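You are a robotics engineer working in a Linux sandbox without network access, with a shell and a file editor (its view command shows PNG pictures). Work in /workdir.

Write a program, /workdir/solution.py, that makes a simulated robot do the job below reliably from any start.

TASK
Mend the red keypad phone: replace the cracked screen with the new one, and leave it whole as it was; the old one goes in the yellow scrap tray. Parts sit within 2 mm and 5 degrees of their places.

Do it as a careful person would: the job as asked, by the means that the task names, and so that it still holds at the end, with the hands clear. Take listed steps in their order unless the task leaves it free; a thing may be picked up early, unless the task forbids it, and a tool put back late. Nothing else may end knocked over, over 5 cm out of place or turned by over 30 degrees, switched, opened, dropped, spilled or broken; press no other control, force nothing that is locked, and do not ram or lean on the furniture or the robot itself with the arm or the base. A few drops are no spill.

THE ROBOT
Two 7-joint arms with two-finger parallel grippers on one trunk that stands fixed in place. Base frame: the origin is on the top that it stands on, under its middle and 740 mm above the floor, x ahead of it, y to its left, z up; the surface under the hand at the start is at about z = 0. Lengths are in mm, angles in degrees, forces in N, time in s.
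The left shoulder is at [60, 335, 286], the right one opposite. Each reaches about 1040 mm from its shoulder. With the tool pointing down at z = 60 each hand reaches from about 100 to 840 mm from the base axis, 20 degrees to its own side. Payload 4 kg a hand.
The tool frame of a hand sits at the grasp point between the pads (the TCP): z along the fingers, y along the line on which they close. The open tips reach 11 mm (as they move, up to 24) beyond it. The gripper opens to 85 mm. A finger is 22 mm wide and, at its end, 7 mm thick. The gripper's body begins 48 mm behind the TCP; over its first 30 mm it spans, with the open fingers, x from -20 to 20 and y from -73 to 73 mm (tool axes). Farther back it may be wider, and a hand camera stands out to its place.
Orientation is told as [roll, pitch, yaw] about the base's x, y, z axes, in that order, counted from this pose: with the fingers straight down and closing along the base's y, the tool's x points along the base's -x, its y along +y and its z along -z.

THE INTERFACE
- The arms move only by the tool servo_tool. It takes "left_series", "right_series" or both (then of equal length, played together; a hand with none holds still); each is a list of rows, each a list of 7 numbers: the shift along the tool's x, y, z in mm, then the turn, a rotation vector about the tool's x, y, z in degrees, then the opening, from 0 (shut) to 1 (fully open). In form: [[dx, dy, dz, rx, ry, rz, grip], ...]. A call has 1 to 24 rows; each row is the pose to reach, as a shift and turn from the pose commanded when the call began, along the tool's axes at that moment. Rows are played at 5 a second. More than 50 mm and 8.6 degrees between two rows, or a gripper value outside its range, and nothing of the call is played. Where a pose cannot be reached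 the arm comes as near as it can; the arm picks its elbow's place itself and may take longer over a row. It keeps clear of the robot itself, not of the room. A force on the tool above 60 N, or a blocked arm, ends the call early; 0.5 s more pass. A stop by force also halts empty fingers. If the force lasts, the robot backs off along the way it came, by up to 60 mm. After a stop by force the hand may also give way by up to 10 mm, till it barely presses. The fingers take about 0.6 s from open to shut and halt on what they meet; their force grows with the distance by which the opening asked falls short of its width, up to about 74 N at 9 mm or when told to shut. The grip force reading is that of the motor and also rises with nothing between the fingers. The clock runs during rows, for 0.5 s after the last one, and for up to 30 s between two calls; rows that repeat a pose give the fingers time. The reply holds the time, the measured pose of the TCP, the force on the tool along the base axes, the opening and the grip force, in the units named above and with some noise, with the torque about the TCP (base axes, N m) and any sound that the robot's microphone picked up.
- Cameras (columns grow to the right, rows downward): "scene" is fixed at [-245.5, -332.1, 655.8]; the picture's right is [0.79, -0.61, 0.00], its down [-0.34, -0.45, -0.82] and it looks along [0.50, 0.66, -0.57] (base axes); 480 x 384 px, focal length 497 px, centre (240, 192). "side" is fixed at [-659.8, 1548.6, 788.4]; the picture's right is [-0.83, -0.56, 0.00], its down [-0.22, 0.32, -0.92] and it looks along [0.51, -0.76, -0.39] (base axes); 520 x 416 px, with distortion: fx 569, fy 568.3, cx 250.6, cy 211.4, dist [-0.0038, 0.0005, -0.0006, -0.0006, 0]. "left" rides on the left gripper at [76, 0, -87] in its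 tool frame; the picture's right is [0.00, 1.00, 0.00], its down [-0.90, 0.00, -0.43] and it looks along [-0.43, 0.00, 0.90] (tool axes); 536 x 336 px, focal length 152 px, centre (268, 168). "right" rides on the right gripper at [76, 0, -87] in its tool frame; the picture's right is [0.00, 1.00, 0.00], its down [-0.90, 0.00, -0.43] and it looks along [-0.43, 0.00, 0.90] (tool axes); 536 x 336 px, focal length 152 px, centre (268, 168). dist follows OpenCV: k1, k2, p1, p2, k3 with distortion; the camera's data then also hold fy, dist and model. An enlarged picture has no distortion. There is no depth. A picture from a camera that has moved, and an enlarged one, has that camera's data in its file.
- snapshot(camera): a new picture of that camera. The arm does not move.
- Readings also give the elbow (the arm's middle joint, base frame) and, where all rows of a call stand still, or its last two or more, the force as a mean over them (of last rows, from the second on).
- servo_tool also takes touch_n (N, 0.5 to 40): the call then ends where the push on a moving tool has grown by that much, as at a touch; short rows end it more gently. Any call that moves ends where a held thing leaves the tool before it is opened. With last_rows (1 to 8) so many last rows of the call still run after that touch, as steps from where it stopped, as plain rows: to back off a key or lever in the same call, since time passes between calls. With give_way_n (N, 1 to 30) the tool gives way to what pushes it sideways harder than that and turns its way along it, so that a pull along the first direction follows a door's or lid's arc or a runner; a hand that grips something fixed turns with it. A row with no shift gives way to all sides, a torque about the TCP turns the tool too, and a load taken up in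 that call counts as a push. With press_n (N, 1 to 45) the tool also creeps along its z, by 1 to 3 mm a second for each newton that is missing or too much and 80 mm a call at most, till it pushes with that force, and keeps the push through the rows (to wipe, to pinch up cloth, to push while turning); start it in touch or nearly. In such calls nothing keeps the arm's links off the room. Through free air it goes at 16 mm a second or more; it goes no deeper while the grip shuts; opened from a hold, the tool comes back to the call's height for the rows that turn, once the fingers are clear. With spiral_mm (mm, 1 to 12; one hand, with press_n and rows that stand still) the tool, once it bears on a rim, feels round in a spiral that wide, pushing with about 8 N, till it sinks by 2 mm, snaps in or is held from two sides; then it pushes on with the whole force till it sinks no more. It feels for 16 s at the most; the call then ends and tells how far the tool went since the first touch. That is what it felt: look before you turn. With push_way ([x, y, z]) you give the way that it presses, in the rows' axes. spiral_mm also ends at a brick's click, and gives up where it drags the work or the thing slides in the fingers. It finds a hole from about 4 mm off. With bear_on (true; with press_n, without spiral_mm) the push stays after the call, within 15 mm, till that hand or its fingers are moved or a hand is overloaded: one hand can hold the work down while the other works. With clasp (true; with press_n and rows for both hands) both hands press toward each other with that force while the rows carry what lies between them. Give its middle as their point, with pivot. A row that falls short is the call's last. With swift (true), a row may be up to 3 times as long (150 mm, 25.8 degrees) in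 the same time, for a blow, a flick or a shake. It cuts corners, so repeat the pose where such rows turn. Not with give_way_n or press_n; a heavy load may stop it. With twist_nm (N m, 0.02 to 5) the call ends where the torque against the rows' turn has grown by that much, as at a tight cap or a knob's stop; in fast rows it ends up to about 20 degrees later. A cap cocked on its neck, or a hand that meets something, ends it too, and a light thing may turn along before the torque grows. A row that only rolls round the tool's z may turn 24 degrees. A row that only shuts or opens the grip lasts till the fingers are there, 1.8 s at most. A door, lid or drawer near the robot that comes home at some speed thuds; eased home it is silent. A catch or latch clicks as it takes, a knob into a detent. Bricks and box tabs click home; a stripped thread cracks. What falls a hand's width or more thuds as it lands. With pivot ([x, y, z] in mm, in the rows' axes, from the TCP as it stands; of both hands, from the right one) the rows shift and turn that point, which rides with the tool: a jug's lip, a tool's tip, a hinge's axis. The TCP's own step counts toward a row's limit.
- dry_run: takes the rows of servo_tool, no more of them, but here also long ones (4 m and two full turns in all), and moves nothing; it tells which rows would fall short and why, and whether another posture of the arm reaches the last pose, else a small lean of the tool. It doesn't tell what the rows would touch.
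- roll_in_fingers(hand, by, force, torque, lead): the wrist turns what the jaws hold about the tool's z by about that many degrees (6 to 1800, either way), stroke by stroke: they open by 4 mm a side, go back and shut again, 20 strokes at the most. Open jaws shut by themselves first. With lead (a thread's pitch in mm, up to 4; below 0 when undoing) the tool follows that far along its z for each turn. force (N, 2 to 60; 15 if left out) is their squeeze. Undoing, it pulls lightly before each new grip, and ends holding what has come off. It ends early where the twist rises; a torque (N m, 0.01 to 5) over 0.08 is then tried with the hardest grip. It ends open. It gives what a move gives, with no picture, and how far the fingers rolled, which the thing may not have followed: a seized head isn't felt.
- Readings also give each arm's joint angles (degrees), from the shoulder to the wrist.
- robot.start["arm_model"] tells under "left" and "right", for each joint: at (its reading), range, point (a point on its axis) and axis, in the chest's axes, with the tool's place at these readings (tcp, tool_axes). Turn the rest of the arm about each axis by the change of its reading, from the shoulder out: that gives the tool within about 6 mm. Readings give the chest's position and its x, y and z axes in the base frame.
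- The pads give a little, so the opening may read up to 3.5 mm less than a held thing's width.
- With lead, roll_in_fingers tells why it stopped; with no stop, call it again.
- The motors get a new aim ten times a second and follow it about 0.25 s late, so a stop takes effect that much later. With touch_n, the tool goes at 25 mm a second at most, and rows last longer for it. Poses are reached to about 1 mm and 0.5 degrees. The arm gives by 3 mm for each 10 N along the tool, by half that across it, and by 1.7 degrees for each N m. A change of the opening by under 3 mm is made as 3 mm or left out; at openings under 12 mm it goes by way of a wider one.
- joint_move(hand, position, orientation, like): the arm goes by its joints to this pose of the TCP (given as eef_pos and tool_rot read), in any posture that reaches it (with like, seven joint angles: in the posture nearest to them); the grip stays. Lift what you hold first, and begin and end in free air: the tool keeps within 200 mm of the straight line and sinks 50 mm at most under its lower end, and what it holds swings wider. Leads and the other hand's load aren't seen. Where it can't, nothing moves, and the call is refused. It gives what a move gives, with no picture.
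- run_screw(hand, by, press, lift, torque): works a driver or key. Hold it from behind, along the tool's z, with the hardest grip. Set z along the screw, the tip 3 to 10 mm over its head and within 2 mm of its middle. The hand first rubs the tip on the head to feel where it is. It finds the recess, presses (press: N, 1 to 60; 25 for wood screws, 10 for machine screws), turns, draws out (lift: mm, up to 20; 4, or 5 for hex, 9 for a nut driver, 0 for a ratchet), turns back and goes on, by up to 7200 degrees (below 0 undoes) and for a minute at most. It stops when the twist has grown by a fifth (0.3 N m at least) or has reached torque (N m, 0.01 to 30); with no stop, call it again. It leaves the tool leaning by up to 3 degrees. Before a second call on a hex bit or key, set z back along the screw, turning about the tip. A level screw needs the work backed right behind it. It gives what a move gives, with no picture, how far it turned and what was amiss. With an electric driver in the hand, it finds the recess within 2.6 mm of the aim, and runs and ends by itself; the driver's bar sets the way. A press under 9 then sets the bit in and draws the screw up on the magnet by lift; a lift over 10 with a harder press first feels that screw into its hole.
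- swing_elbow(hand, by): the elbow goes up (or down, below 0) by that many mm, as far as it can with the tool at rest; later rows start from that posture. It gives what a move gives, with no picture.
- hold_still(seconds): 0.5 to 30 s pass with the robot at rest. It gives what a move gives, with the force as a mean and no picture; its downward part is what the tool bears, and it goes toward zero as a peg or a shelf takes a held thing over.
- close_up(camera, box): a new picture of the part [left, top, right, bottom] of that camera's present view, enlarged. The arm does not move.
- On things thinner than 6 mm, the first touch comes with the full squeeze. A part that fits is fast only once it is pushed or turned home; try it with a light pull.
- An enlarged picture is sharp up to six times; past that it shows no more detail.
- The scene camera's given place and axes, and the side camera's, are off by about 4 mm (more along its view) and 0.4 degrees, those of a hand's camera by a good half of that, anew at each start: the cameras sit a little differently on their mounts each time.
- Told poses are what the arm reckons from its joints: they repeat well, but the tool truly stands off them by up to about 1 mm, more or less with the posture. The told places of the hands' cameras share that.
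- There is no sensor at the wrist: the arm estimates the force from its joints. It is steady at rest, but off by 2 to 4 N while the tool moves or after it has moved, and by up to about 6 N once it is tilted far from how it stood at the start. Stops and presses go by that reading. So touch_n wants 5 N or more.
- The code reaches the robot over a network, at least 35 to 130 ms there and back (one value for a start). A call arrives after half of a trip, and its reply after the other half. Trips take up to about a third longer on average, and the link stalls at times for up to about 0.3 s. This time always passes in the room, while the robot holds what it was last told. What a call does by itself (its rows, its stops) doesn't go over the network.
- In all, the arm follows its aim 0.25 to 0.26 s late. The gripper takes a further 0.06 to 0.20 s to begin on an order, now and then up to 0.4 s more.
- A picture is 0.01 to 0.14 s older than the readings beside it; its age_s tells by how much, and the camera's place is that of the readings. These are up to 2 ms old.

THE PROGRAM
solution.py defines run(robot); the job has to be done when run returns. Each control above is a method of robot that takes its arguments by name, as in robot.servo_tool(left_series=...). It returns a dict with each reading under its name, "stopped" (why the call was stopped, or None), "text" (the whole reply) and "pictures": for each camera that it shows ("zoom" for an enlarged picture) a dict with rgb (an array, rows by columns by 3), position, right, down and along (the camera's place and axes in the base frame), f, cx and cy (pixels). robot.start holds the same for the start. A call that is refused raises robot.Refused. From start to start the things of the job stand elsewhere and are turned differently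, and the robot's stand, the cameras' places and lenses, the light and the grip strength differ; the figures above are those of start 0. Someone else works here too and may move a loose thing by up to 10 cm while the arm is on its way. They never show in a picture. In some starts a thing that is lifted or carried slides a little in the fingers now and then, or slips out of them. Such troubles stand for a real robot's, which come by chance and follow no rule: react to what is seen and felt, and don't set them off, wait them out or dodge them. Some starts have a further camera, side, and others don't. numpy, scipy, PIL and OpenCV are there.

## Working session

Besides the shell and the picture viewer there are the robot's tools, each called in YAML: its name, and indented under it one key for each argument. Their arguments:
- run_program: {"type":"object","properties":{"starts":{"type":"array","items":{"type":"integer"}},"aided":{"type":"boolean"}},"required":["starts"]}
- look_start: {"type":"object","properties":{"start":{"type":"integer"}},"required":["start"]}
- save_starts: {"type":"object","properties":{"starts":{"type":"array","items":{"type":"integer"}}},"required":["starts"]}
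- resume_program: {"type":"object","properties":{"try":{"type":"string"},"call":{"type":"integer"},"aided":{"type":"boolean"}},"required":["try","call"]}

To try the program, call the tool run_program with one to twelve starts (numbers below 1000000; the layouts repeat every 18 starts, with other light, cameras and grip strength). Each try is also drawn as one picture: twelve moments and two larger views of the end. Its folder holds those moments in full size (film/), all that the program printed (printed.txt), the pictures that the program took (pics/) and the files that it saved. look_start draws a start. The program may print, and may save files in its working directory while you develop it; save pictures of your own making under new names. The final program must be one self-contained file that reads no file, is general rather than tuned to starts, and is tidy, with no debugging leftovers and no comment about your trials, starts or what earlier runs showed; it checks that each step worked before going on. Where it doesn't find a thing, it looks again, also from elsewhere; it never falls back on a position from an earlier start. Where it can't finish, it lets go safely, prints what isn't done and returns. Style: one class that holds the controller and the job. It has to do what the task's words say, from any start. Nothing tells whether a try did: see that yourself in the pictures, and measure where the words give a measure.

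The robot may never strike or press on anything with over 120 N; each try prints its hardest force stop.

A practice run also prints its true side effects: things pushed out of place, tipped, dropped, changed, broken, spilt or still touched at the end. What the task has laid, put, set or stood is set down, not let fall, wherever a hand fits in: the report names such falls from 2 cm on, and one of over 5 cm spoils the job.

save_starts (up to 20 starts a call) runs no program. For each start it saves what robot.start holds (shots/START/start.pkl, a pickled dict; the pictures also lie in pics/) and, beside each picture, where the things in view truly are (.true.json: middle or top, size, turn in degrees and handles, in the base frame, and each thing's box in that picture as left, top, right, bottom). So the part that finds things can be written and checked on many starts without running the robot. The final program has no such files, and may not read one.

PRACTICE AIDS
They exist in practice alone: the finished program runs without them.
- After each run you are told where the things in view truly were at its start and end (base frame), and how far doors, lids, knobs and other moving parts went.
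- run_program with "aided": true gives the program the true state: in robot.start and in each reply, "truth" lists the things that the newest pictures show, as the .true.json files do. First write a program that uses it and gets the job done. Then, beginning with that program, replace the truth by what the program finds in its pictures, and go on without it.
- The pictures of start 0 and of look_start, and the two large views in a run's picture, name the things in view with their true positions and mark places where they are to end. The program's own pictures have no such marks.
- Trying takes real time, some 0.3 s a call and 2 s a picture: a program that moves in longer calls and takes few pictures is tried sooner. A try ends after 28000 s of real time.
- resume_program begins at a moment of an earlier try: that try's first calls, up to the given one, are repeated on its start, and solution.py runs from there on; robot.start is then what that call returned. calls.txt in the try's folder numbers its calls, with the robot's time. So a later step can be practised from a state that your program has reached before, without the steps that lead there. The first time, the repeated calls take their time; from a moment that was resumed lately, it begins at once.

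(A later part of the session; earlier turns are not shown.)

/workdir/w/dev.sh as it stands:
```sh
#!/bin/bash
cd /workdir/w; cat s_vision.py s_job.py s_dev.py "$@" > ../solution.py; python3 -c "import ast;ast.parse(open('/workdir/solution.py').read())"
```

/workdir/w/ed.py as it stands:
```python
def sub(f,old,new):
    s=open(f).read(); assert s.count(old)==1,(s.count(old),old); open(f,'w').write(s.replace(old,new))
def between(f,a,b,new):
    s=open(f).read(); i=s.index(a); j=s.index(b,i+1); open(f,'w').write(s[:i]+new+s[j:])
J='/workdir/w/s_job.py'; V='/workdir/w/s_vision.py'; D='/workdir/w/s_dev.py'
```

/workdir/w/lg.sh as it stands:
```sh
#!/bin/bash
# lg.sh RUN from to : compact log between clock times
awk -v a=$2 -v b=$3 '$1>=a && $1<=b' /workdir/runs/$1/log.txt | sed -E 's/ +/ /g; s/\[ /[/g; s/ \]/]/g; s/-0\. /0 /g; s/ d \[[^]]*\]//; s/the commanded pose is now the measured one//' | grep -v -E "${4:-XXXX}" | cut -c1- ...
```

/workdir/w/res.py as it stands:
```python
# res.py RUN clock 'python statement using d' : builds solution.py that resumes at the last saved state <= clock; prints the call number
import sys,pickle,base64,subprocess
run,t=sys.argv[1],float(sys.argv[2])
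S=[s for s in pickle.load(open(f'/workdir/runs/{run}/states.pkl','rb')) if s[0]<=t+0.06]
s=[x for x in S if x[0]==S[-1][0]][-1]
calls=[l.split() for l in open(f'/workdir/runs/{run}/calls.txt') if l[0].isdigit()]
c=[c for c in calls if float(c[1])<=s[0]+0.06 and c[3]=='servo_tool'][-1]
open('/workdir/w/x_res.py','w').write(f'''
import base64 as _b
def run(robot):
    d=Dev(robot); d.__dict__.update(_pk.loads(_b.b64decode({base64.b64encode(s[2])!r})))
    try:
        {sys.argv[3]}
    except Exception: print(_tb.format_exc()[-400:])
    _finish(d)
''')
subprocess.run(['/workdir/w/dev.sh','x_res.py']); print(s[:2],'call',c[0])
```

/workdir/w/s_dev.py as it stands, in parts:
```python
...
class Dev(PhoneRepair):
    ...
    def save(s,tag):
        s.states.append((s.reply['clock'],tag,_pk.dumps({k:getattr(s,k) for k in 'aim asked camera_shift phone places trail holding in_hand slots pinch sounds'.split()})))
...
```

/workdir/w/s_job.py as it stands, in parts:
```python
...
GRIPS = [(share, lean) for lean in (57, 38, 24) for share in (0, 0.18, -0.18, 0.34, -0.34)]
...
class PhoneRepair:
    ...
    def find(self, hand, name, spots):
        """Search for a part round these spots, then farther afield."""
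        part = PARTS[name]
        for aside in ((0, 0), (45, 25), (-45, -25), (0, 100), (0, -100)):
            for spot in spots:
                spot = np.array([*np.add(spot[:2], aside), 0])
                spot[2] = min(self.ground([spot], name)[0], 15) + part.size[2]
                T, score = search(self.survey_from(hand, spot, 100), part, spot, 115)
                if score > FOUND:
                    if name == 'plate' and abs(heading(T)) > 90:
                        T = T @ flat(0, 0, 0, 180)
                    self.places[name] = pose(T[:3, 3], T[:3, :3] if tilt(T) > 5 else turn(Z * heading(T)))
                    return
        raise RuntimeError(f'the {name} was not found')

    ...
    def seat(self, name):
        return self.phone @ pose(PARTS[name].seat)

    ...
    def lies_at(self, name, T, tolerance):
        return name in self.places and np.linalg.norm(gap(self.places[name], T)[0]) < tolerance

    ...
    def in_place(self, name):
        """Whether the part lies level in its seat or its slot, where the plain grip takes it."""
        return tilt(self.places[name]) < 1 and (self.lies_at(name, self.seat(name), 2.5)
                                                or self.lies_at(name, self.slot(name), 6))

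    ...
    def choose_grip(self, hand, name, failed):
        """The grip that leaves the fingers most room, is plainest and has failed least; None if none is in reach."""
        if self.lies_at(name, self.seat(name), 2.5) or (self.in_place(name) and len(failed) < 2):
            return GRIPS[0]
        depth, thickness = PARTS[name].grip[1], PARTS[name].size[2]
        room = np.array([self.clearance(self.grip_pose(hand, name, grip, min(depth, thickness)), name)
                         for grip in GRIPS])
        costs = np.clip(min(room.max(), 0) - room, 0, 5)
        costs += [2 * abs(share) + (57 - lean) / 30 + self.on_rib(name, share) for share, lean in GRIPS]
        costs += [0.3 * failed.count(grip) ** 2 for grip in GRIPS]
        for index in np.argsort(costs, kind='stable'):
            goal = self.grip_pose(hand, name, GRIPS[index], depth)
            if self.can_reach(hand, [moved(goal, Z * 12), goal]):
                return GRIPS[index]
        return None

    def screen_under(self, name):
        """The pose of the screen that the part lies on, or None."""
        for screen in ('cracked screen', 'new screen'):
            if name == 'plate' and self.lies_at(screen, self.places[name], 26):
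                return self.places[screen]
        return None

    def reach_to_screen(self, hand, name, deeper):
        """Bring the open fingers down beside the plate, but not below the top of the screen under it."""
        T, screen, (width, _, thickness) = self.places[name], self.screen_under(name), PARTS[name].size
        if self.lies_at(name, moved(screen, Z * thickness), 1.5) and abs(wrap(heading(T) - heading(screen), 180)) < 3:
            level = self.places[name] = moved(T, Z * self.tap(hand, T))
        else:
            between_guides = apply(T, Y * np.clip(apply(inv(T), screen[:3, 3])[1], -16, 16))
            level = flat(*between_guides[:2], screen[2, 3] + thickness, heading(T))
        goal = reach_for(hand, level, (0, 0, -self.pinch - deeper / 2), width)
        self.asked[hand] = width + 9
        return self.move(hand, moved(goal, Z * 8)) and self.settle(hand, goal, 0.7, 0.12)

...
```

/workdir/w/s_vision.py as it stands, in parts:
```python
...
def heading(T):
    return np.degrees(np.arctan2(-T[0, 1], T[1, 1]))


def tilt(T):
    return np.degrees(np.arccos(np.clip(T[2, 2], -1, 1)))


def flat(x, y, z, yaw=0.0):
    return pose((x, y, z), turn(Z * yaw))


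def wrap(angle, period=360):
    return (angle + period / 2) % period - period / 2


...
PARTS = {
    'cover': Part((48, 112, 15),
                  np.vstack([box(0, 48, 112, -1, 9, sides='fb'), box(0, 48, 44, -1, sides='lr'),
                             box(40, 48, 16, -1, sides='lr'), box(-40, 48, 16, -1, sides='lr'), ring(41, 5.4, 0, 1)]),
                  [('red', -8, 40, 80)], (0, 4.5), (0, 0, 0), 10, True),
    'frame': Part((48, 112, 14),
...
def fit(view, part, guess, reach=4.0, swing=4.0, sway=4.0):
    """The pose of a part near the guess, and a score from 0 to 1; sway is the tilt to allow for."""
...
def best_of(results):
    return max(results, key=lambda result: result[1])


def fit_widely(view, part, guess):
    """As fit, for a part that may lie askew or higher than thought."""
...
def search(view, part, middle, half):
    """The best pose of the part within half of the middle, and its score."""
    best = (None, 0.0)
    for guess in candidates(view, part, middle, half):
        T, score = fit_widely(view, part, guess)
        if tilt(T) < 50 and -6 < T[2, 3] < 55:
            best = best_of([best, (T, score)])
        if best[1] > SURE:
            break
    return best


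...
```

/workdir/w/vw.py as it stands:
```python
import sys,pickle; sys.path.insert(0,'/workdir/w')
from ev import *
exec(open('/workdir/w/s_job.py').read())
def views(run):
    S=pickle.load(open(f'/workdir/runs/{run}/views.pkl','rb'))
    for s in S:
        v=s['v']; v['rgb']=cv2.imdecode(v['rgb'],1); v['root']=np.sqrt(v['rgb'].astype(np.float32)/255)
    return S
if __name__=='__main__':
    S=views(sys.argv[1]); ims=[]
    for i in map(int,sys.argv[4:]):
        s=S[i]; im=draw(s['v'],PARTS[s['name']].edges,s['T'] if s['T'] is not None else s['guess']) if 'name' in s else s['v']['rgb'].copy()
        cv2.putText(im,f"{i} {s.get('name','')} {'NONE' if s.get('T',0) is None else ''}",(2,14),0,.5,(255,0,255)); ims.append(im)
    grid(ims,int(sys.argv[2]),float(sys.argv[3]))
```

run_program:
  starts: [18,19,20,22,23,24]
  aided: true

```text
start 18: the program ran to its end; ended at 501 s after 422 calls; force stops 0; side effects: none; picture: runs/065_start18/film.png
truly, at the start (base frame, mm): new screen middle [214.0, 168.0, 13.0], turned -98.0 degrees; red faceplate middle [175.0, 340.0, 19.0], turned -90.0 degrees; inner frame middle [175.0, 340.0, 24.0], turned -90.0 degrees; red battery cover middle [175.0, 340.0, 24.0], turned -90.0 degrees; yellow scrap tray top [80.0, 155.0, 4.0], turned -90.0 degrees; keypad phone leaflet middle [441.0, 221.0, 133.0], turned -83.0 degrees; ribbed rest middle [155.0, 540.0, 6.0], turned -90.0 degrees; screen rest middle [209.0, 169.0, 6.0], turned -98.0 degrees; yellow scrap tray middle [80.0, 155.0, 13.0], turned -90.0 degrees
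truly, at the end (base frame, mm): key mat middle [175.0, 315.0, 19.0], turned -90.0 degrees; new screen middle [214.0, 168.0, 13.0], turned -98.0 degrees; backing plate middle [186.0, 594.0, 15.0], turned -90.0 degrees; red faceplate middle [175.0, 340.0, 19.0], turned -90.0 degrees; keypad board middle [252.0, 564.0, 12.0], turned -90.0 degrees; inner frame middle [118.0, 553.0, 18.0], turned -90.0 degrees; red battery cover middle [51.0, 558.0, 19.0], turned -90.0 degrees; cracked screen middle [185.0, 600.0, 13.0], turned -86.0 degrees; yellow scrap tray top [80.0, 155.0, 4.0], turned -90.0 degrees; ribbed rest middle [155.0, 540.0, 6.0], turned -90.0 degrees; keypad phone leaflet middle [441.0, 221.0, 133.0], turned -83.0 degrees; screen rest middle [209.0, 169.0, 6.0], turned -98.0 degrees; yellow scrap tray middle [80.0, 155.0, 13.0], turned -90.0 degrees
500.9 |@120 -4,3,5: F g(0.34, 57) |@200 9,6,15: F g(0.34, 57) |@265 3,16,15: F g(0.34, 57) |@327 -5,16,20: F g(0.34, 57) |@396 1,20,-9: F g(0.34, 57) |@468 10,-0,-4: F g(0.34, 57) !the held thing left th g(0.18, 57) ALONG

start 19: the program ran to its end; ended at 435 s after 348 calls; force stops 0; side effects: none; picture: runs/065_start19/film.png
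truly, at the start (base frame, mm): new screen middle [310.0, 284.0, 13.0], turned -96.0 degrees; red faceplate middle [175.0, 340.0, 19.0], turned -90.0 degrees; inner frame middle [175.0, 340.0, 24.0], turned -90.0 degrees; red battery cover middle [175.0, 340.0, 24.0], turned -90.0 degrees; yellow scrap tray top [80.0, 155.0, 4.0], turned -90.0 degrees; keypad phone leaflet middle [486.0, 246.0, 133.0], turned -83.0 degrees; screen rest middle [305.0, 284.0, 6.0], turned -96.0 degrees; ribbed rest middle [155.0, 540.0, 6.0], turned -90.0 degrees; yellow scrap tray middle [80.0, 155.0, 13.0], turned -90.0 degrees
truly, at the end (base frame, mm): key mat middle [175.0, 315.0, 19.0], turned -90.0 degrees; new screen middle [310.0, 284.0, 13.0], turned -96.0 degrees; backing plate middle [186.0, 592.0, 15.0], turned -91.0 degrees; red faceplate middle [175.0, 340.0, 19.0], turned -90.0 degrees; keypad board middle [251.0, 563.0, 12.0], turned -90.0 degrees; inner frame middle [118.0, 551.0, 18.0], turned -90.0 degrees; red battery cover middle [51.0, 556.0, 19.0], turned -90.0 degrees; cracked screen middle [186.0, 594.0, 13.0], turned -81.0 degrees; yellow scrap tray top [80.0, 155.0, 4.0], turned -90.0 degrees; ribbed rest middle [155.0, 540.0, 6.0], turned -90.0 degrees; keypad phone leaflet middle [486.0, 246.0, 133.0], turned -83.0 degrees; screen rest middle [305.0, 284.0, 6.0], turned -96.0 degrees; yellow scrap tray middle [80.0, 155.0, 13.0], turned -90.0 degrees
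434.5 |@122 9,7,11: F g(0.34, 57) |@192 8,22,-19: F |@258 9,15,3: F g(0.34, 57) |@336 10,0,-5: F !the held thing left th g(-0.18, 57) !the held thing left th !the held thing left th g(0.18, 57) !the held thing left th g(0.34, 57) drag F !the held thing left th g(0.34, 57) ALONG

start 20: the program ran to its end; ended at 360 s after 297 calls; force stops 0; side effects: none; picture: runs/065_start20/film.png
truly, at the start (base frame, mm): new screen middle [213.0, 168.0, 13.0], turned -90.0 degrees; red faceplate middle [175.0, 340.0, 19.0], turned -90.0 degrees; inner frame middle [175.0, 340.0, 24.0], turned -90.0 degrees; red battery cover middle [175.0, 340.0, 24.0], turned -90.0 degrees; yellow scrap tray top [80.0, 155.0, 4.0], turned -90.0 degrees; keypad phone leaflet middle [472.0, 265.0, 133.0], turned -95.0 degrees; screen rest middle [208.0, 168.0, 6.0], turned -90.0 degrees; ribbed rest middle [155.0, 540.0, 6.0], turned -90.0 degrees; yellow scrap tray middle [80.0, 155.0, 13.0], turned -90.0 degrees
truly, at the end (base frame, mm): key mat middle [175.0, 315.0, 19.0], turned -90.0 degrees; new screen middle [213.0, 168.0, 13.0], turned -90.0 degrees; backing plate middle [186.0, 591.0, 15.0], turned -90.0 degrees; red faceplate middle [175.0, 340.0, 19.0], turned -90.0 degrees; keypad board middle [252.0, 561.0, 12.0], turned -90.0 degrees; inner frame middle [119.0, 550.0, 18.0], turned -90.0 degrees; red battery cover middle [53.0, 554.0, 19.0], turned -90.0 degrees; cracked screen middle [186.0, 591.0, 13.0], turned -90.0 degrees; yellow scrap tray top [80.0, 155.0, 4.0], turned -90.0 degrees; ribbed rest middle [155.0, 540.0, 6.0], turned -90.0 degrees; keypad phone leaflet middle [472.0, 265.0, 133.0], turned -95.0 degrees; screen rest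 middle [208.0, 168.0, 6.0], turned -90.0 degrees; yellow scrap tray middle [80.0, 155.0, 13.0], turned -90.0 degrees
360.3 |@121 3,22,-10: F g(0.34, 57) |@185 0,-3,17: F |@247 -2,-4,10: F |@326 1,-1,2: F ALONG

start 22: the program ran to its end; ended at 514 s after 434 calls; force stops 0; side effects: none; picture: runs/065_start22/film.png
truly, at the start (base frame, mm): new screen middle [213.0, 136.0, 13.0], turned -84.0 degrees; red faceplate middle [175.0, 340.0, 19.0], turned -90.0 degrees; inner frame middle [175.0, 340.0, 24.0], turned -90.0 degrees; red battery cover middle [175.0, 340.0, 24.0], turned -90.0 degrees; keypad phone leaflet middle [453.0, 222.0, 133.0], turned -90.0 degrees; ribbed rest middle [155.0, 540.0, 6.0], turned -90.0 degrees; screen rest middle [208.0, 135.0, 6.0], turned -84.0 degrees
truly, at the end (base frame, mm): key mat middle [175.0, 315.0, 19.0], turned -90.0 degrees; new screen middle [213.0, 136.0, 13.0], turned -84.0 degrees; backing plate middle [175.0, 366.0, 21.0], turned -90.0 degrees; keypad battery middle [119.0, 533.0, 23.0], turned -90.0 degrees; red faceplate middle [175.0, 340.0, 19.0], turned -90.0 degrees; keypad board middle [253.0, 563.0, 12.0], turned -90.0 degrees; inner frame middle [119.0, 552.0, 18.0], turned -90.0 degrees; red battery cover middle [51.0, 556.0, 19.0], turned -90.0 degrees; cracked screen middle [175.0, 366.0, 18.0], turned -90.0 degrees; yellow scrap tray top [80.0, 155.0, 4.0], turned -90.0 degrees; ribbed rest middle [156.0, 540.0, 6.0], turned -90.0 degrees; yellow scrap tray middle [80.0, 155.0, 13.0], turned -90.0 degrees; screen rest middle [208.0, 135.0, 6.0], turned -84.0 degrees; keypad phone leaflet middle [453.0, 222.0, 133.0], turned -90.0 degrees
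514.4 |@114 -4,11,19: F g(0.34, 57) |@187 2,14,14: F g(0.34, 57) |@248 -6,19,8: F g(0.34, 57) !the held thing left th g(0.34, 57) |@328 5,6,15: F g(0.34, 57) |@391 5,-2,3: F g(0.34, 57) |@462 12,4,19: F

start 23: the program ran to its end; ended at 154 s after 119 calls; force stops 0; side effects: none; picture: runs/065_start23/film.png
truly, at the start (base frame, mm): new screen middle [267.0, 202.0, 13.0], turned -111.0 degrees; red faceplate middle [175.0, 340.0, 19.0], turned -90.0 degrees; inner frame middle [175.0, 340.0, 24.0], turned -90.0 degrees; red battery cover middle [175.0, 340.0, 24.0], turned -90.0 degrees; yellow scrap tray top [80.0, 155.0, 4.0], turned -90.0 degrees; screen rest middle [262.0, 204.0, 6.0], turned -111.0 degrees; keypad phone leaflet middle [461.0, 362.0, 133.0], turned -100.0 degrees; yellow scrap tray middle [80.0, 155.0, 13.0], turned -90.0 degrees; ribbed rest middle [155.0, 540.0, 6.0], turned -90.0 degrees
truly, at the end (base frame, mm): key mat middle [175.0, 315.0, 19.0], turned -90.0 degrees; new screen middle [267.0, 202.0, 13.0], turned -111.0 degrees; backing plate middle [186.0, 592.0, 12.0], turned -91.0 degrees; keypad battery middle [119.0, 532.0, 23.0], turned -90.0 degrees; red faceplate middle [175.0, 340.0, 19.0], turned -90.0 degrees; keypad board middle [252.0, 563.0, 12.0], turned -90.0 degrees; inner frame middle [119.0, 551.0, 18.0], turned -90.0 degrees; red battery cover middle [52.0, 555.0, 19.0], turned -90.0 degrees; cracked screen middle [178.0, 379.0, 22.0], turned -93.0 degrees; yellow scrap tray top [80.0, 155.0, 4.0], turned -90.0 degrees; ribbed rest middle [155.0, 540.0, 6.0], turned -90.0 degrees; screen rest middle [262.0, 204.0, 6.0], turned -111.0 degrees; yellow scrap tray middle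 [80.0, 155.0, 13.0], turned -90.0 degrees; keypad phone leaflet middle [461.0, 362.0, 133.0], turned -100.0 degrees
153.4 |@118 10,11,15: F g(0.34, 57) !the held thing left th g(0.34, 57) MOVED

start 24: the program ran to its end; ended at 580 s after 465 calls; force stops 0; side effects: none; picture: runs/065_start24/film.png
truly, at the start (base frame, mm): new screen middle [254.0, 165.0, 13.0], turned -61.0 degrees; red faceplate middle [175.0, 340.0, 19.0], turned -90.0 degrees; inner frame middle [175.0, 340.0, 24.0], turned -90.0 degrees; red battery cover middle [175.0, 340.0, 24.0], turned -90.0 degrees; yellow scrap tray top [80.0, 155.0, 4.0], turned -90.0 degrees; keypad phone leaflet middle [492.0, 263.0, 133.0], turned -90.0 degrees; screen rest middle [249.0, 163.0, 6.0], turned -61.0 degrees; yellow scrap tray middle [80.0, 155.0, 13.0], turned -90.0 degrees; ribbed rest middle [155.0, 540.0, 6.0], turned -90.0 degrees
truly, at the end (base frame, mm): key mat middle [175.0, 315.0, 19.0], turned -90.0 degrees; new screen middle [254.0, 165.0, 13.0], turned -61.0 degrees; backing plate middle [175.0, 366.0, 21.0], turned -90.0 degrees; red faceplate middle [175.0, 340.0, 19.0], turned -90.0 degrees; keypad board middle [251.0, 562.0, 12.0], turned -89.0 degrees; inner frame middle [117.0, 551.0, 18.0], turned -90.0 degrees; red battery cover middle [51.0, 555.0, 19.0], turned -90.0 degrees; cracked screen middle [175.0, 366.0, 18.0], turned -90.0 degrees; yellow scrap tray top [80.0, 155.0, 4.0], turned -90.0 degrees; ribbed rest middle [156.0, 540.0, 6.0], turned -90.0 degrees; screen rest middle [249.0, 163.0, 6.0], turned -61.0 degrees; yellow scrap tray middle [80.0, 155.0, 13.0], turned -90.0 degrees; keypad phone leaflet middle [492.0,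 263.0, 133.0], turned -90.0 degrees
580.3 |@121 -2,-2,-2: F |@201 9,-3,-1: F !the held thing left th F |@287 2,11,19: F g(0.34, 57) |@365 9,-1,20: F |@440 -3,-2,13: F |@520 6,13,-7: F g(0.34, 57)
```

```bash
cd /workdir/w; python3 - <<'E'
from ed import *
sub(J,"level = flat(*between_guides[:2], screen[2, 3] + thickness, heading(T))","level = flat(*between_guides[:2], screen[2, 3] + thickness + 0.35, heading(T))")
sub(J,"""        if self.lies_at(name, self.seat(name), 2.5) or (self.in_place(name) and len(failed) < 2):
            return GRIPS[0]
""","""        hemmed_in = self.lies_at(name, self.seat(name), 2.5) or self.screen_under(name) is not None
        if hemmed_in or (self.in_place(name) and len(failed) < 2):
            return GRIPS[0]
""")
E
./dev.sh x_drop.py
```

```text
(no output)
```

run_program:
  starts: [18,21,24,26,27,28,29,30,31,32]
  aided: true

```text
start 18: the program ran to its end; ended at 477 s after 386 calls; force stops 0; side effects: none; picture: runs/066_start18/film.png
truly, at the start (base frame, mm): new screen middle [214.0, 168.0, 13.0], turned -98.0 degrees; red faceplate middle [175.0, 340.0, 19.0], turned -90.0 degrees; inner frame middle [175.0, 340.0, 24.0], turned -90.0 degrees; red battery cover middle [175.0, 340.0, 24.0], turned -90.0 degrees; yellow scrap tray top [80.0, 155.0, 4.0], turned -90.0 degrees; keypad phone leaflet middle [441.0, 221.0, 133.0], turned -83.0 degrees; ribbed rest middle [155.0, 540.0, 6.0], turned -90.0 degrees; screen rest middle [209.0, 169.0, 6.0], turned -98.0 degrees; yellow scrap tray middle [80.0, 155.0, 13.0], turned -90.0 degrees
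truly, at the end (base frame, mm): key mat middle [175.0, 315.0, 19.0], turned -90.0 degrees; new screen middle [236.0, 383.0, 2.0], turned -91.0 degrees; backing plate middle [186.0, 593.0, 12.0], turned -90.0 degrees; keypad battery middle [118.0, 533.0, 23.0], turned -90.0 degrees; red faceplate middle [175.0, 340.0, 19.0], turned -90.0 degrees; keypad board middle [251.0, 563.0, 12.0], turned -90.0 degrees; inner frame middle [118.0, 552.0, 18.0], turned -90.0 degrees; red battery cover middle [51.0, 558.0, 19.0], turned -90.0 degrees; cracked screen middle [186.0, 540.0, 13.0], turned -90.0 degrees; yellow scrap tray top [80.0, 155.0, 4.0], turned -90.0 degrees; screen rest middle [209.0, 169.0, 6.0], turned -98.0 degrees; ribbed rest middle [155.0, 540.0, 6.0], turned -90.0 degrees; keypad phone leaflet middle [441.0, 221.0, 133.0], turned -83.0 degrees; yellow scrap tray middle [80.0, 155.0, 13.0], turned -90.0 degrees
Stopped: the new screen could not be picked up. Not done: fit the new screen, scrap the cracked screen, fit the plate, fit the board, fit the frame, fit the cover, draw the hand back.
476.6 R3p |cra@136 181,520,14: F c- F |new@183 266,252,18: F c- |new@228 191,383,20: F c- g(0.34, 57) F drag F r- drag F r- drag F r- drag F r- drag F r- drag F r- drag F r- drag F r- drag F r- drag F g(0.34, 57) r- g(0.34, 38) r-

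start 21: the program ran to its end; ended at 602 s after 485 calls; force stops 0; side effects: none; picture: runs/066_start21/film.png
truly, at the start (base frame, mm): new screen middle [268.0, 199.0, 13.0], turned -69.0 degrees; red faceplate middle [175.0, 340.0, 19.0], turned -90.0 degrees; inner frame middle [175.0, 340.0, 24.0], turned -90.0 degrees; red battery cover middle [175.0, 340.0, 24.0], turned -90.0 degrees; yellow scrap tray top [80.0, 155.0, 4.0], turned -90.0 degrees; keypad phone leaflet middle [479.0, 214.0, 133.0], turned -93.0 degrees; screen rest middle [263.0, 197.0, 6.0], turned -69.0 degrees; ribbed rest middle [155.0, 540.0, 6.0], turned -90.0 degrees; yellow scrap tray middle [80.0, 155.0, 13.0], turned -90.0 degrees
truly, at the end (base frame, mm): new screen middle [175.0, 366.0, 18.0], turned -90.0 degrees; red faceplate middle [175.0, 340.0, 19.0], turned -90.0 degrees; inner frame middle [175.0, 340.0, 24.0], turned -90.0 degrees; red battery cover middle [175.0, 340.0, 24.0], turned -90.0 degrees; cracked screen middle [76.0, 158.0, 6.0], turned -55.0 degrees; yellow scrap tray top [80.0, 155.0, 4.0], turned -90.0 degrees; ribbed rest middle [156.0, 540.0, 6.0], turned -90.0 degrees; screen rest middle [264.0, 198.0, 6.0], turned -70.0 degrees; yellow scrap tray middle [80.0, 155.0, 13.0], turned -90.0 degrees; keypad phone leaflet middle [479.0, 214.0, 133.0], turned -93.0 degrees
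Done: the phone is whole with its new screen, and the cracked one is in the scrap tray.
601.6 R5p |boa@103 239,541,13: F c- |pla@148 188,513,-12: F c- |cra@186 181,495,-4: F c- F |new@234 259,240,15: F c- |pla@343 177,425,11: F c- g(-0.18, 57) p16 |fra@447 168,463,-4: F c- p38- p34 |cov@537 186,451,9: F c- p18

start 24: the program ran to its end; ended at 696 s after 541 calls; force stops 0; side effects: none; picture: runs/066_start24/film.png
truly, at the start (base frame, mm): new screen middle [254.0, 165.0, 13.0], turned -61.0 degrees; red faceplate middle [175.0, 340.0, 19.0], turned -90.0 degrees; inner frame middle [175.0, 340.0, 24.0], turned -90.0 degrees; red battery cover middle [175.0, 340.0, 24.0], turned -90.0 degrees; yellow scrap tray top [80.0, 155.0, 4.0], turned -90.0 degrees; keypad phone leaflet middle [492.0, 263.0, 133.0], turned -90.0 degrees; screen rest middle [249.0, 163.0, 6.0], turned -61.0 degrees; yellow scrap tray middle [80.0, 155.0, 13.0], turned -90.0 degrees; ribbed rest middle [155.0, 540.0, 6.0], turned -90.0 degrees
truly, at the end (base frame, mm): new screen middle [175.0, 366.0, 18.0], turned -90.0 degrees; red faceplate middle [175.0, 340.0, 19.0], turned -90.0 degrees; inner frame middle [175.0, 340.0, 24.0], turned -90.0 degrees; red battery cover middle [175.0, 340.0, 24.0], turned -90.0 degrees; cracked screen middle [77.0, 157.0, 6.0], turned -55.0 degrees; yellow scrap tray top [80.0, 155.0, 4.0], turned -90.0 degrees; screen rest middle [249.0, 163.0, 6.0], turned -61.0 degrees; ribbed rest middle [155.0, 540.0, 6.0], turned -90.0 degrees; yellow scrap tray middle [80.0, 155.0, 13.0], turned -90.0 degrees; keypad phone leaflet middle [492.0, 263.0, 133.0], turned -90.0 degrees
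Done: the phone is whole with its new screen, and the cracked one is in the scrap tray.
696.4 |cov@37 182,437,-21: F c- R4p |fra@87 186,359,21: F c- |pla@167 180,374,15: F c- F |new@263 182,493,10: F c- |new@309 180,365,-18: F c- |new@331 188,414,20: F c- g(0.18, 57) |cra@419 249,308,18: F c- |boa@515 185,350,15: F c- p22 p35 |cov@635 176,357,-1: F c- p20

start 26: the program ran to its end; ended at 573 s after 462 calls; force stops 0; side effects: none; picture: runs/066_start26/film.png
truly, at the start (base frame, mm): new screen middle [224.0, 166.0, 13.0], turned -76.0 degrees; red faceplate middle [175.0, 340.0, 19.0], turned -90.0 degrees; inner frame middle [175.0, 340.0, 24.0], turned -90.0 degrees; red battery cover middle [175.0, 340.0, 24.0], turned -90.0 degrees; yellow scrap tray top [80.0, 155.0, 4.0], turned -90.0 degrees; keypad phone leaflet middle [471.0, 376.0, 133.0], turned -79.0 degrees; screen rest middle [219.0, 165.0, 6.0], turned -76.0 degrees; ribbed rest middle [155.0, 540.0, 6.0], turned -90.0 degrees; yellow scrap tray middle [80.0, 155.0, 13.0], turned -90.0 degrees
truly, at the end (base frame, mm): new screen middle [175.0, 366.0, 18.0], turned -90.0 degrees; red faceplate middle [175.0, 340.0, 19.0], turned -90.0 degrees; inner frame middle [175.0, 340.0, 24.0], turned -90.0 degrees; red battery cover middle [175.0, 340.0, 24.0], turned -90.0 degrees; cracked screen middle [76.0, 158.0, 6.0], turned -55.0 degrees; yellow scrap tray top [80.0, 155.0, 4.0], turned -90.0 degrees; screen rest middle [219.0, 165.0, 6.0], turned -76.0 degrees; ribbed rest middle [155.0, 540.0, 6.0], turned -90.0 degrees; yellow scrap tray middle [80.0, 155.0, 13.0], turned -90.0 degrees; keypad phone leaflet middle [471.0, 376.0, 133.0], turned -79.0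 degrees
Done: the phone is whole with its new screen, and the cracked one is in the scrap tray.
573.1 R5p !reach |fra@68 172,340,18: F c- g(0.18, 57) |boa@116 176,459,16: F c- g(-0.18, 57) |pla@166 176,381,19: F c- F |pla@332 190,449,-6: F c- |boa@399 191,404,-13: F c- p26 p24 |cov@516 180,433,-8: F c- p19

start 27: the program ran to its end; ended at 524 s after 404 calls; force stops 0; side effects: none; picture: runs/066_start27/film.png
truly, at the start (base frame, mm): new screen middle [238.0, 177.0, 13.0], turned -84.0 degrees; red faceplate middle [175.0, 340.0, 19.0], turned -90.0 degrees; inner frame middle [175.0, 340.0, 24.0], turned -90.0 degrees; red battery cover middle [175.0, 340.0, 24.0], turned -90.0 degrees; yellow scrap tray top [80.0, 155.0, 4.0], turned -90.0 degrees; keypad phone leaflet middle [488.0, 276.0, 133.0], turned -98.0 degrees; screen rest middle [233.0, 176.0, 6.0], turned -84.0 degrees; ribbed rest middle [155.0, 540.0, 6.0], turned -90.0 degrees; yellow scrap tray middle [80.0, 155.0, 13.0], turned -90.0 degrees
truly, at the end (base frame, mm): new screen middle [175.0, 366.0, 18.0], turned -90.0 degrees; red faceplate middle [175.0, 340.0, 19.0], turned -90.0 degrees; inner frame middle [175.0, 340.0, 24.0], turned -90.0 degrees; red battery cover middle [175.0, 340.0, 24.0], turned -90.0 degrees; cracked screen middle [75.0, 158.0, 6.0], turned -54.0 degrees; yellow scrap tray top [80.0, 155.0, 4.0], turned -90.0 degrees; screen rest middle [233.0, 176.0, 6.0], turned -84.0 degrees; ribbed rest middle [155.0, 540.0, 6.0], turned -90.0 degrees; yellow scrap tray middle [80.0, 155.0, 13.0], turned -90.0 degrees; keypad phone leaflet middle [488.0, 276.0, 133.0], turned -98.0 degrees
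Done: the phone is whole with its new screen, and the cracked one is in the scrap tray.
523.6 R4p |boa@97 183,463,-9: F c- g(-0.18, 57) |pla@150 179,575,14: F c- g(-0.34, 57) |cra@192 181,524,10: F c- g(-0.18, 57) F |new@242 238,182,12: F c- p16 |fra@424 173,475,17: F c- p20 p9

start 28: the program ran to its end; ended at 58 s after 58 calls; force stops 0; side effects: none; picture: runs/066_start28/film.png
truly, at the start (base frame, mm): new screen middle [280.0, 300.0, 13.0], turned -78.0 degrees; red faceplate middle [175.0, 340.0, 19.0], turned -90.0 degrees; inner frame middle [175.0, 340.0, 24.0], turned -90.0 degrees; red battery cover middle [175.0, 340.0, 24.0], turned -90.0 degrees; yellow scrap tray top [80.0, 155.0, 4.0], turned -90.0 degrees; keypad phone leaflet middle [456.0, 223.0, 133.0], turned -85.0 degrees; screen rest middle [276.0, 299.0, 6.0], turned -78.0 degrees; ribbed rest middle [155.0, 540.0, 6.0], turned -90.0 degrees; yellow scrap tray middle [80.0, 155.0, 13.0], turned -90.0 degrees
truly, at the end (base frame, mm): new screen middle [280.0, 300.0, 13.0], turned -78.0 degrees; keypad battery middle [175.0, 321.0, 28.0], turned -90.0 degrees; red faceplate middle [175.0, 340.0, 19.0], turned -90.0 degrees; inner frame middle [175.0, 340.0, 24.0], turned -90.0 degrees; red battery cover middle [165.0, 467.0, 14.0], turned -104.0 degrees; yellow scrap tray top [80.0, 155.0, 4.0], turned -90.0 degrees; ribbed rest middle [155.0, 540.0, 6.0], turned -90.0 degrees; screen rest middle [276.0, 299.0, 6.0], turned -78.0 degrees; keypad phone leaflet middle [456.0, 223.0, 133.0], turned -85.0 degrees; yellow scrap tray middle [80.0, 155.0, 13.0], turned -90.0 degrees
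Stopped: the cover lies out of reach. Not done: take the phone apart, bring the new screen, fit the new screen, scrap the cracked screen, fit the plate, fit the board, fit the frame, fit the cover, draw the hand back.
57.6 |cov@36 166,468,-10: F c- !reach gNone

start 29: the program ran to its end; ended at 705 s after 597 calls; force stops 0; side effects: none; picture: runs/066_start29/film.png
truly, at the start (base frame, mm): new screen middle [208.0, 155.0, 13.0], turned -71.0 degrees; red faceplate middle [175.0, 340.0, 19.0], turned -90.0 degrees; inner frame middle [175.0, 340.0, 24.0], turned -90.0 degrees; red battery cover middle [175.0, 340.0, 24.0], turned -90.0 degrees; yellow scrap tray top [80.0, 155.0, 4.0], turned -90.0 degrees; keypad phone leaflet middle [429.0, 310.0, 133.0], turned -92.0 degrees; screen rest middle [204.0, 153.0, 6.0], turned -71.0 degrees; ribbed rest middle [155.0, 540.0, 6.0], turned -90.0 degrees; yellow scrap tray middle [80.0, 155.0, 13.0], turned -90.0 degrees
truly, at the end (base frame, mm): new screen middle [175.0, 366.0, 18.0], turned -90.0 degrees; red faceplate middle [175.0, 340.0, 19.0], turned -90.0 degrees; inner frame middle [175.0, 340.0, 24.0], turned -90.0 degrees; red battery cover middle [175.0, 340.0, 24.0], turned -90.0 degrees; cracked screen middle [76.0, 158.0, 6.0], turned -55.0 degrees; yellow scrap tray top [80.0, 155.0, 4.0], turned -90.0 degrees; screen rest middle [204.0, 153.0, 6.0], turned -71.0 degrees; ribbed rest middle [155.0, 541.0, 6.0], turned -90.0 degrees; yellow scrap tray middle [80.0, 155.0, 13.0], turned -90.0 degrees; keypad phone leaflet middle [429.0, 310.0, 133.0], turned -92.0 degrees
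Done: the phone is whole with its new screen, and the cracked one is in the scrap tray.
704.6 |cov@33 175,383,-8: F c- R4p |fra@85 173,439,2: F c- |pla@157 176,436,-0: F c- F |new@253 190,373,-11: F c- g(0.34, 57) |new@275 184,493,4: F c- |cra@344 209,165,-13: F c- !the held thing left th F c- |pla@420 172,454,12: F c- g(-0.18, 57) |boa@484 184,471,-5: F c- g(-0.18, 57) p16 |fra@556 174,458,-8: F c- p37- p39 p21

start 30: the program ran to its end; ended at 581 s after 475 calls; force stops 0; side effects: none; picture: runs/066_start30/film.png
truly, at the start (base frame, mm): new screen middle [212.0, 149.0, 13.0], turned -101.0 degrees; red faceplate middle [175.0, 340.0, 19.0], turned -90.0 degrees; inner frame middle [175.0, 340.0, 24.0], turned -90.0 degrees; red battery cover middle [175.0, 340.0, 24.0], turned -90.0 degrees; yellow scrap tray top [80.0, 155.0, 4.0], turned -90.0 degrees; keypad phone leaflet middle [434.0, 350.0, 133.0], turned -84.0 degrees; screen rest middle [207.0, 150.0, 6.0], turned -101.0 degrees; ribbed rest middle [155.0, 540.0, 6.0], turned -90.0 degrees; yellow scrap tray middle [80.0, 155.0, 13.0], turned -90.0 degrees
truly, at the end (base frame, mm): new screen middle [175.0, 366.0, 18.0], turned -90.0 degrees; red faceplate middle [175.0, 340.0, 19.0], turned -90.0 degrees; inner frame middle [175.0, 340.0, 24.0], turned -90.0 degrees; red battery cover middle [175.0, 340.0, 24.0], turned -90.0 degrees; cracked screen middle [76.0, 159.0, 6.0], turned -54.0 degrees; yellow scrap tray top [80.0, 155.0, 4.0], turned -90.0 degrees; screen rest middle [207.0, 150.0, 6.0], turned -101.0 degrees; ribbed rest middle [154.0, 541.0, 6.0], turned -90.0 degrees; yellow scrap tray middle [80.0, 155.0, 13.0], turned -90.0 degrees; keypad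 phone leaflet middle [434.0, 350.0, 133.0], turned -84.0 degrees
Done: the phone is whole with its new screen, and the cracked one is in the scrap tray.
580.9 R5p |pla@112 171,437,20: F c- |cra@150 180,481,-19: F c- F |new@199 260,373,-10: F c- g(0, 38) |cra@290 255,234,20: F c- |boa@365 224,497,-18: F c- p17 |fra@437 196,410,-7: F c- p27 |cov@514 193,411,3: F c- p14

start 31: the program ran to its end; ended at 505 s after 399 calls; force stops 0; side effects: none; picture: runs/066_start31/film.png
truly, at the start (base frame, mm): new screen middle [298.0, 236.0, 13.0], turned -61.0 degrees; red faceplate middle [175.0, 340.0, 19.0], turned -90.0 degrees; inner frame middle [175.0, 340.0, 24.0], turned -90.0 degrees; red battery cover middle [175.0, 340.0, 24.0], turned -90.0 degrees; yellow scrap tray top [80.0, 155.0, 4.0], turned -90.0 degrees; keypad phone leaflet middle [495.0, 235.0, 133.0], turned -87.0 degrees; screen rest middle [293.0, 234.0, 6.0], turned -61.0 degrees; ribbed rest middle [155.0, 540.0, 6.0], turned -90.0 degrees
truly, at the end (base frame, mm): new screen middle [175.0, 366.0, 18.0], turned -90.0 degrees; red faceplate middle [175.0, 340.0, 19.0], turned -90.0 degrees; inner frame middle [175.0, 340.0, 24.0], turned -90.0 degrees; red battery cover middle [175.0, 340.0, 24.0], turned -90.0 degrees; cracked screen middle [77.0, 159.0, 6.0], turned -54.0 degrees; yellow scrap tray top [80.0, 155.0, 4.0], turned -90.0 degrees; ribbed rest middle [155.0, 540.0, 6.0], turned -90.0 degrees; screen rest middle [293.0, 234.0, 6.0], turned -61.0 degrees; yellow scrap tray middle [80.0, 155.0, 13.0], turned -90.0 degrees; keypad phone leaflet middle [495.0, 235.0, 133.0], turned -87.0 degrees
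Done: the phone is whole with its new screen, and the cracked one is in the scrap tray.
505.4 |cov@47 112,499,12: F c- R4p F |new@207 293,263,-17: F c- |cra@288 243,185,-6: F c- g(-0.34, 57) |pla@340 173,483,15: F c- g(-0.34, 57) p29 p35 p20

start 32: the program ran to its end; ended at 617 s after 500 calls; force stops 0; side effects: none; picture: runs/066_start32/film.png
truly, at the start (base frame, mm): new screen middle [256.0, 141.0, 13.0], turned -83.0 degrees; red faceplate middle [175.0, 340.0, 19.0], turned -90.0 degrees; inner frame middle [175.0, 340.0, 24.0], turned -90.0 degrees; red battery cover middle [175.0, 340.0, 24.0], turned -90.0 degrees; yellow scrap tray top [80.0, 155.0, 4.0], turned -90.0 degrees; keypad phone leaflet middle [448.0, 399.0, 133.0], turned -82.0 degrees; screen rest middle [251.0, 140.0, 6.0], turned -83.0 degrees; ribbed rest middle [155.0, 540.0, 6.0], turned -90.0 degrees; yellow scrap tray middle [80.0, 155.0, 13.0], turned -90.0 degrees
truly, at the end (base frame, mm): new screen middle [175.0, 366.0, 18.0], turned -90.0 degrees; red faceplate middle [175.0, 340.0, 19.0], turned -90.0 degrees; inner frame middle [175.0, 340.0, 24.0], turned -90.0 degrees; red battery cover middle [175.0, 340.0, 24.0], turned -90.0 degrees; cracked screen middle [76.0, 157.0, 6.0], turned -55.0 degrees; yellow scrap tray top [80.0, 155.0, 4.0], turned -90.0 degrees; screen rest middle [251.0, 140.0, 6.0], turned -83.0 degrees; ribbed rest middle [155.0, 541.0, 6.0], turned -90.0 degrees; yellow scrap tray middle [80.0, 155.0, 13.0], turned -90.0 degrees; keypad phone leaflet middle [448.0, 399.0, 133.0], turned -82.0 degrees
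Done: the phone is whole with its new screen, and the cracked one is in the scrap tray.
617.4 |cov@36 98,500,11: F c- R3p |fra@84 174,427,-16: F c- |boa@132 220,489,-9: F c- g(-0.34, 57) |pla@175 190,436,-6: F c- F |new@268 175,398,14: F c- |boa@396 190,414,-0: F c- p11 |fra@464 187,413,-20: F c- p23 |cov@544 186,342,-9: F c- p25
```

```bash
cd /workdir/w; ./lg.sh 066_start28 36 60 | cut -c1-250; grep '!!' ../runs/066_start28/log.txt | cut -c1-330; tail -22 ../runs/066_start28/calls.txt | cut -c1-200 | tail -8;  echo; ./lg.sh 066_start18 228 330 'choose_grip left|reach_down left|> find|< found' | head -40
```

```text
 36.2 ** |cov@36 166,468,-10:
 41.5 > find left cover ..
 43.2 < found #7 [164.6 466.78 25.86] r[0.56 -14.18 165.84] true [165.0, 467.0, 14.0] -14.0 9
 43.2 < carry False
 43.2 > pick left cover
 54.2 !! left ['left hand out of reach, approached as far as the arm can: row 17 (row 17: joint 4 at its end (1 is at the shoulder); short by 2.0 mm and 4.0 degrees)'] [1
 54.2 measure #8 cover [165.12 464.78 23.77] r[2.34 -17.47 165.71] free 0.95 dz 0.9 true [165.0, 467.0, 14.0] -14.0 9 w 58.0
 54.2 > choose_grip left cover ..
 54.2 > tow left cover
  54.2      !! left  ['left hand out of reach, approached as far as the arm can: row 17 (row 17: joint 4 at its end (1 is at the shoulder); short by 2.0 mm and 4.0 degrees)'] [165.1 479.6  83.4] goal [160.47 447.32  62.06]
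51 55.4 s dry_run
52 55.5 s dry_run
53 55.5 s dry_run
54 55.6 s dry_run
55 55.6 s dry_run
56 55.7 s dry_run
57 56.9 s servo_tool
58 57.6 s servo_tool

 228.0 ** |new@228 191,383,20:
 234.8 < carry False
 234.8 > pick left new screen
 239.9 measure #43 new screen [189.01 380.99 25.44] r[9.13 -10.83 17.96] free 0.96 dz 0.0 true [189.0, 381.0, 23.0] 19.0 13 w 44.0
 239.9 < choose_grip (0.34, 57)
 242.2 settle [0.12 -0.1 0.31] [-0.14 -0.12 0.28] 1s
 244.5 touch 9.9 True [0.1 -0.7 -7.2] [-0.01 0.07 -0.47]
 244.5 < reach_down True
 249.0 measure #44 new screen None free 0.00 dz 1.6 d None true [228.0, 381.0, 6.0] 1.0 13 w 44.0
 254.8 measure #46 new screen [227.79 381.4 6.36] r[1.65 13.6 1.18] free 0.99 dz -0.0 true [228.0, 381.0, 6.0] 1.0 13 w 44.4
 254.8 > drag left new screen
 259.6 touch 20.0 True [-0.3 0.2 -12.4] [0 0.06 0.02]
 264.8 measure #47 new screen None free 0.00 dz 0.6 d None true [228.0, 382.0, 5.0] 0.0 13 w 44.4
 270.1 measure #49 new screen [228.32 382.85 6.17] r[1.79 13.57 0.39] free 1.00 dz -0.0 true [228.0, 382.0, 5.0] 0.0 13 w 44.0
 270.1 < choose_grip (0, 57)
 273.8 settle [-0.03 0.08 -0.08] [0.13 0.2 -0.04] 4s
 276.5 touch 19.7 True [0.4 0.3 -10.8] [-0.02 0.07 -0.07]
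 276.5 < reach_down False
 278.2 measure #50 new screen [228.4 382.56 5.93] r[1.75 13.26 0.38] free 0.99 dz -0.0 true [228.0, 382.0, 5.0] 0.0 13 w 44.0
 278.2 > drag left new screen
 282.2 touch 20.0 True [0. -0.3 -12.8] [0. 0. 0.]
 287.5 measure #51 new screen None free 0.00 dz 0.1 d None true [228.0, 382.0, 5.0] 0.0 13 w 44.4
 292.7 measure #53 new screen [228.64 383.13 5.94] r[1.6 13.31 0.11] free 1.00 dz -0.0 true [228.0, 382.0, 5.0] 0.0 13 w 44.4
 292.7 < choose_grip (0, 57)
 294.1 settle [0.19 0.04 -0.07] [0.32 -0.2 0.07] 1s
 296.6 touch 20.5 True [-0.1 0.5 -10.7] [-0.02 0.07 -0.07]
 296.6 < reach_down False
 298.4 measure #54 new screen [228.91 382.82 6.] r[1.96 13.48 0.06] free 1.00 dz 0.0 true [228.0, 382.0, 5.0] 0.0 13 w 44.4
 298.4 > drag left new screen
 303.1 touch 20.0 True [-0.2 0.1 -13.2] [0. 0.06 -0.08]
 308.1 measure #55 new screen None free 0.00 dz -3.7 d None true [230.0, 382.0, 5.0] 0.0 12 w 44.4
 313.5 measure #57 new screen [230.52 382.9 5.74] r[1.56 12.53 0.01] free 1.00 dz -0.0 true [230.0, 382.0, 5.0] 0.0 12 w 44.4
 313.5 < choose_grip (0, 57)
 316.0 settle [0.11 0.38 0.34] [0.1 0.02 0.19] 2s
 318.9 touch 20.1 True [0. 0. -11.4] [-0.22 0.44 -0.01]
 318.9 < reach_down False
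 321.2 measure #58 new screen [230.32 383.09 5.67] r[1.65 12.64 0.01] free 0.96 dz -0.0 true [230.0, 382.0, 5.0] 0.0 12 w 44.9
 321.2 > drag left new screen
 325.1 touch 20.0 True [-0.3 -0.9 -12.8] [0. 0.19 -0.03]
```

```bash
cd /workdir/w; python3 - <<'E'
from ed import *
sub(V,"""        T, score = fit_widely(view, part, guess)
        if tilt(T) < 50""","""        T, score = fit_widely(view, part, guess)
        T, score = best_of([(T, score), fit(view, part, T @ flat(0, 0, 0, 180), 2, 2)])
        if tilt(T) < 50""")
sub(J,"""                    if name == 'plate' and abs(heading(T)) > 90:
""","""                    if name in ('plate', 'cover') and abs(wrap(heading(T) - heading(self.places[name]))) > 90:
""")
E
python3 - <<'E'
exec(open('/workdir/w/vw.py').read().split("if __name__")[0])
exec(open('/workdir/w/s_vision.py').read())
S=views('066_start28'); v=S[7]['v']
T,sc=search(v,PARTS['cover'],np.array([166,468,26.]),115); print(T[:3,3],heading(T),sc, fit(v,PARTS['cover'],T@flat(0,0,0,180),2,2)[1])
S=views('066_start18')
from PIL import Image
Image.fromarray(np.hstack([S[i]['v']['rgb'] for i in (45,46)])).save('a.png')
E
python3 res.py 066_start18 254.8 "m=d.move; d.move=lambda h,*g,**k:(m(h,*g,**k),print(k.get('press_n'),(g[-1]@pad_corner(0))[:3,3],(d.tool(h)@pad_corner(0))[:3,3],d.reply['left_ft_force'],d.reply['stopped'] and d.reply['stopped'][:60]))[0]; d.drag('left','new screen'); d.look('left'); print(d.tr('new screen'))"
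```

```text
[165.1  467.01  26.21] -13.20573080149526 0.8605424415563856 0.7301489884784642
(254.8, ('drag', 'left', 'new screen')) call 202
```

View /workdir/w/a.png

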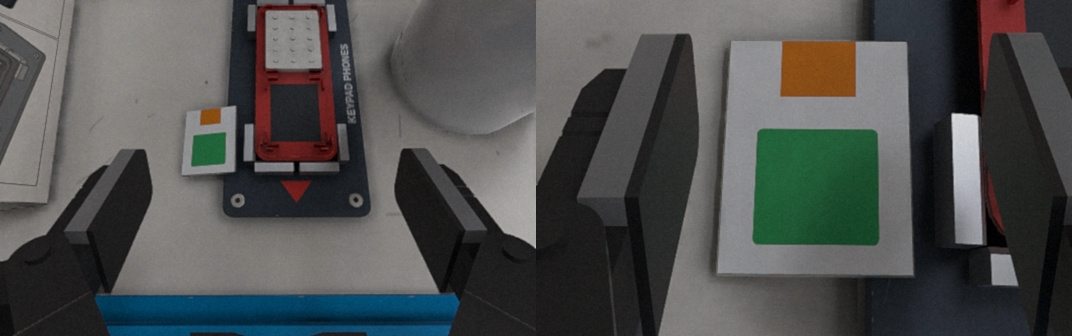

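resume_program:
  try: "066_start18"
  call: 202
  aided: true

```text
start 18: the program ran to its end; ended at 264 s after 7 calls; force stops 0; side effects: none; picture: runs/067_start18/film.png
truly, at the start (base frame, mm): new screen middle [214.0, 168.0, 13.0], turned -98.0 degrees; red faceplate middle [175.0, 340.0, 19.0], turned -90.0 degrees; inner frame middle [175.0, 340.0, 24.0], turned -90.0 degrees; red battery cover middle [175.0, 340.0, 24.0], turned -90.0 degrees; yellow scrap tray top [80.0, 155.0, 4.0], turned -90.0 degrees; keypad phone leaflet middle [441.0, 221.0, 133.0], turned -83.0 degrees; ribbed rest middle [155.0, 540.0, 6.0], turned -90.0 degrees; screen rest middle [209.0, 169.0, 6.0], turned -98.0 degrees; yellow scrap tray middle [80.0, 155.0, 13.0], turned -90.0 degrees
truly, at the end (base frame, mm): key mat middle [175.0, 315.0, 19.0], turned -90.0 degrees; new screen middle [228.0, 383.0, 5.0], turned -89.0 degrees; keypad battery middle [118.0, 533.0, 23.0], turned -90.0 degrees; red faceplate middle [175.0, 340.0, 19.0], turned -90.0 degrees; keypad board middle [251.0, 563.0, 12.0], turned -90.0 degrees; inner frame middle [118.0, 552.0, 18.0], turned -90.0 degrees; red battery cover middle [51.0, 558.0, 19.0], turned -90.0 degrees; cracked screen middle [186.0, 540.0, 13.0], turned -90.0 degrees; yellow scrap tray top [80.0, 155.0, 4.0], turned -90.0 degrees; ribbed rest middle [155.0, 540.0, 6.0], turned -90.0 degrees; screen rest middle [209.0, 169.0, 6.0], turned -98.0 degrees; keypad phone leaflet middle [441.0, 221.0, 133.0], turned -83.0 degrees; yellow scrap tray middle [80.0, 155.0, 13.0], turned -90.0 degrees
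None [227.79 381.4   20.36] [227.68 381.45  20.17] [1.4, 0.7, -2.4] None
None [227.74 381.42   0.29] [227.64 380.95   7.27] [2.8, 2.0, -0.4] stopped in row 12 (left hand): the force on the tool changed
7 [243.19 396.5    7.27] [243.32 395.72   3.34] [0.9, -1.3, 3.6] None
None [243.32 395.72  18.34] [243.18 396.99  16.05] [2.7, 0.6, -2.2] None
true [228.0, 383.0, 5.0] 1.0 13
263.4 drag
```

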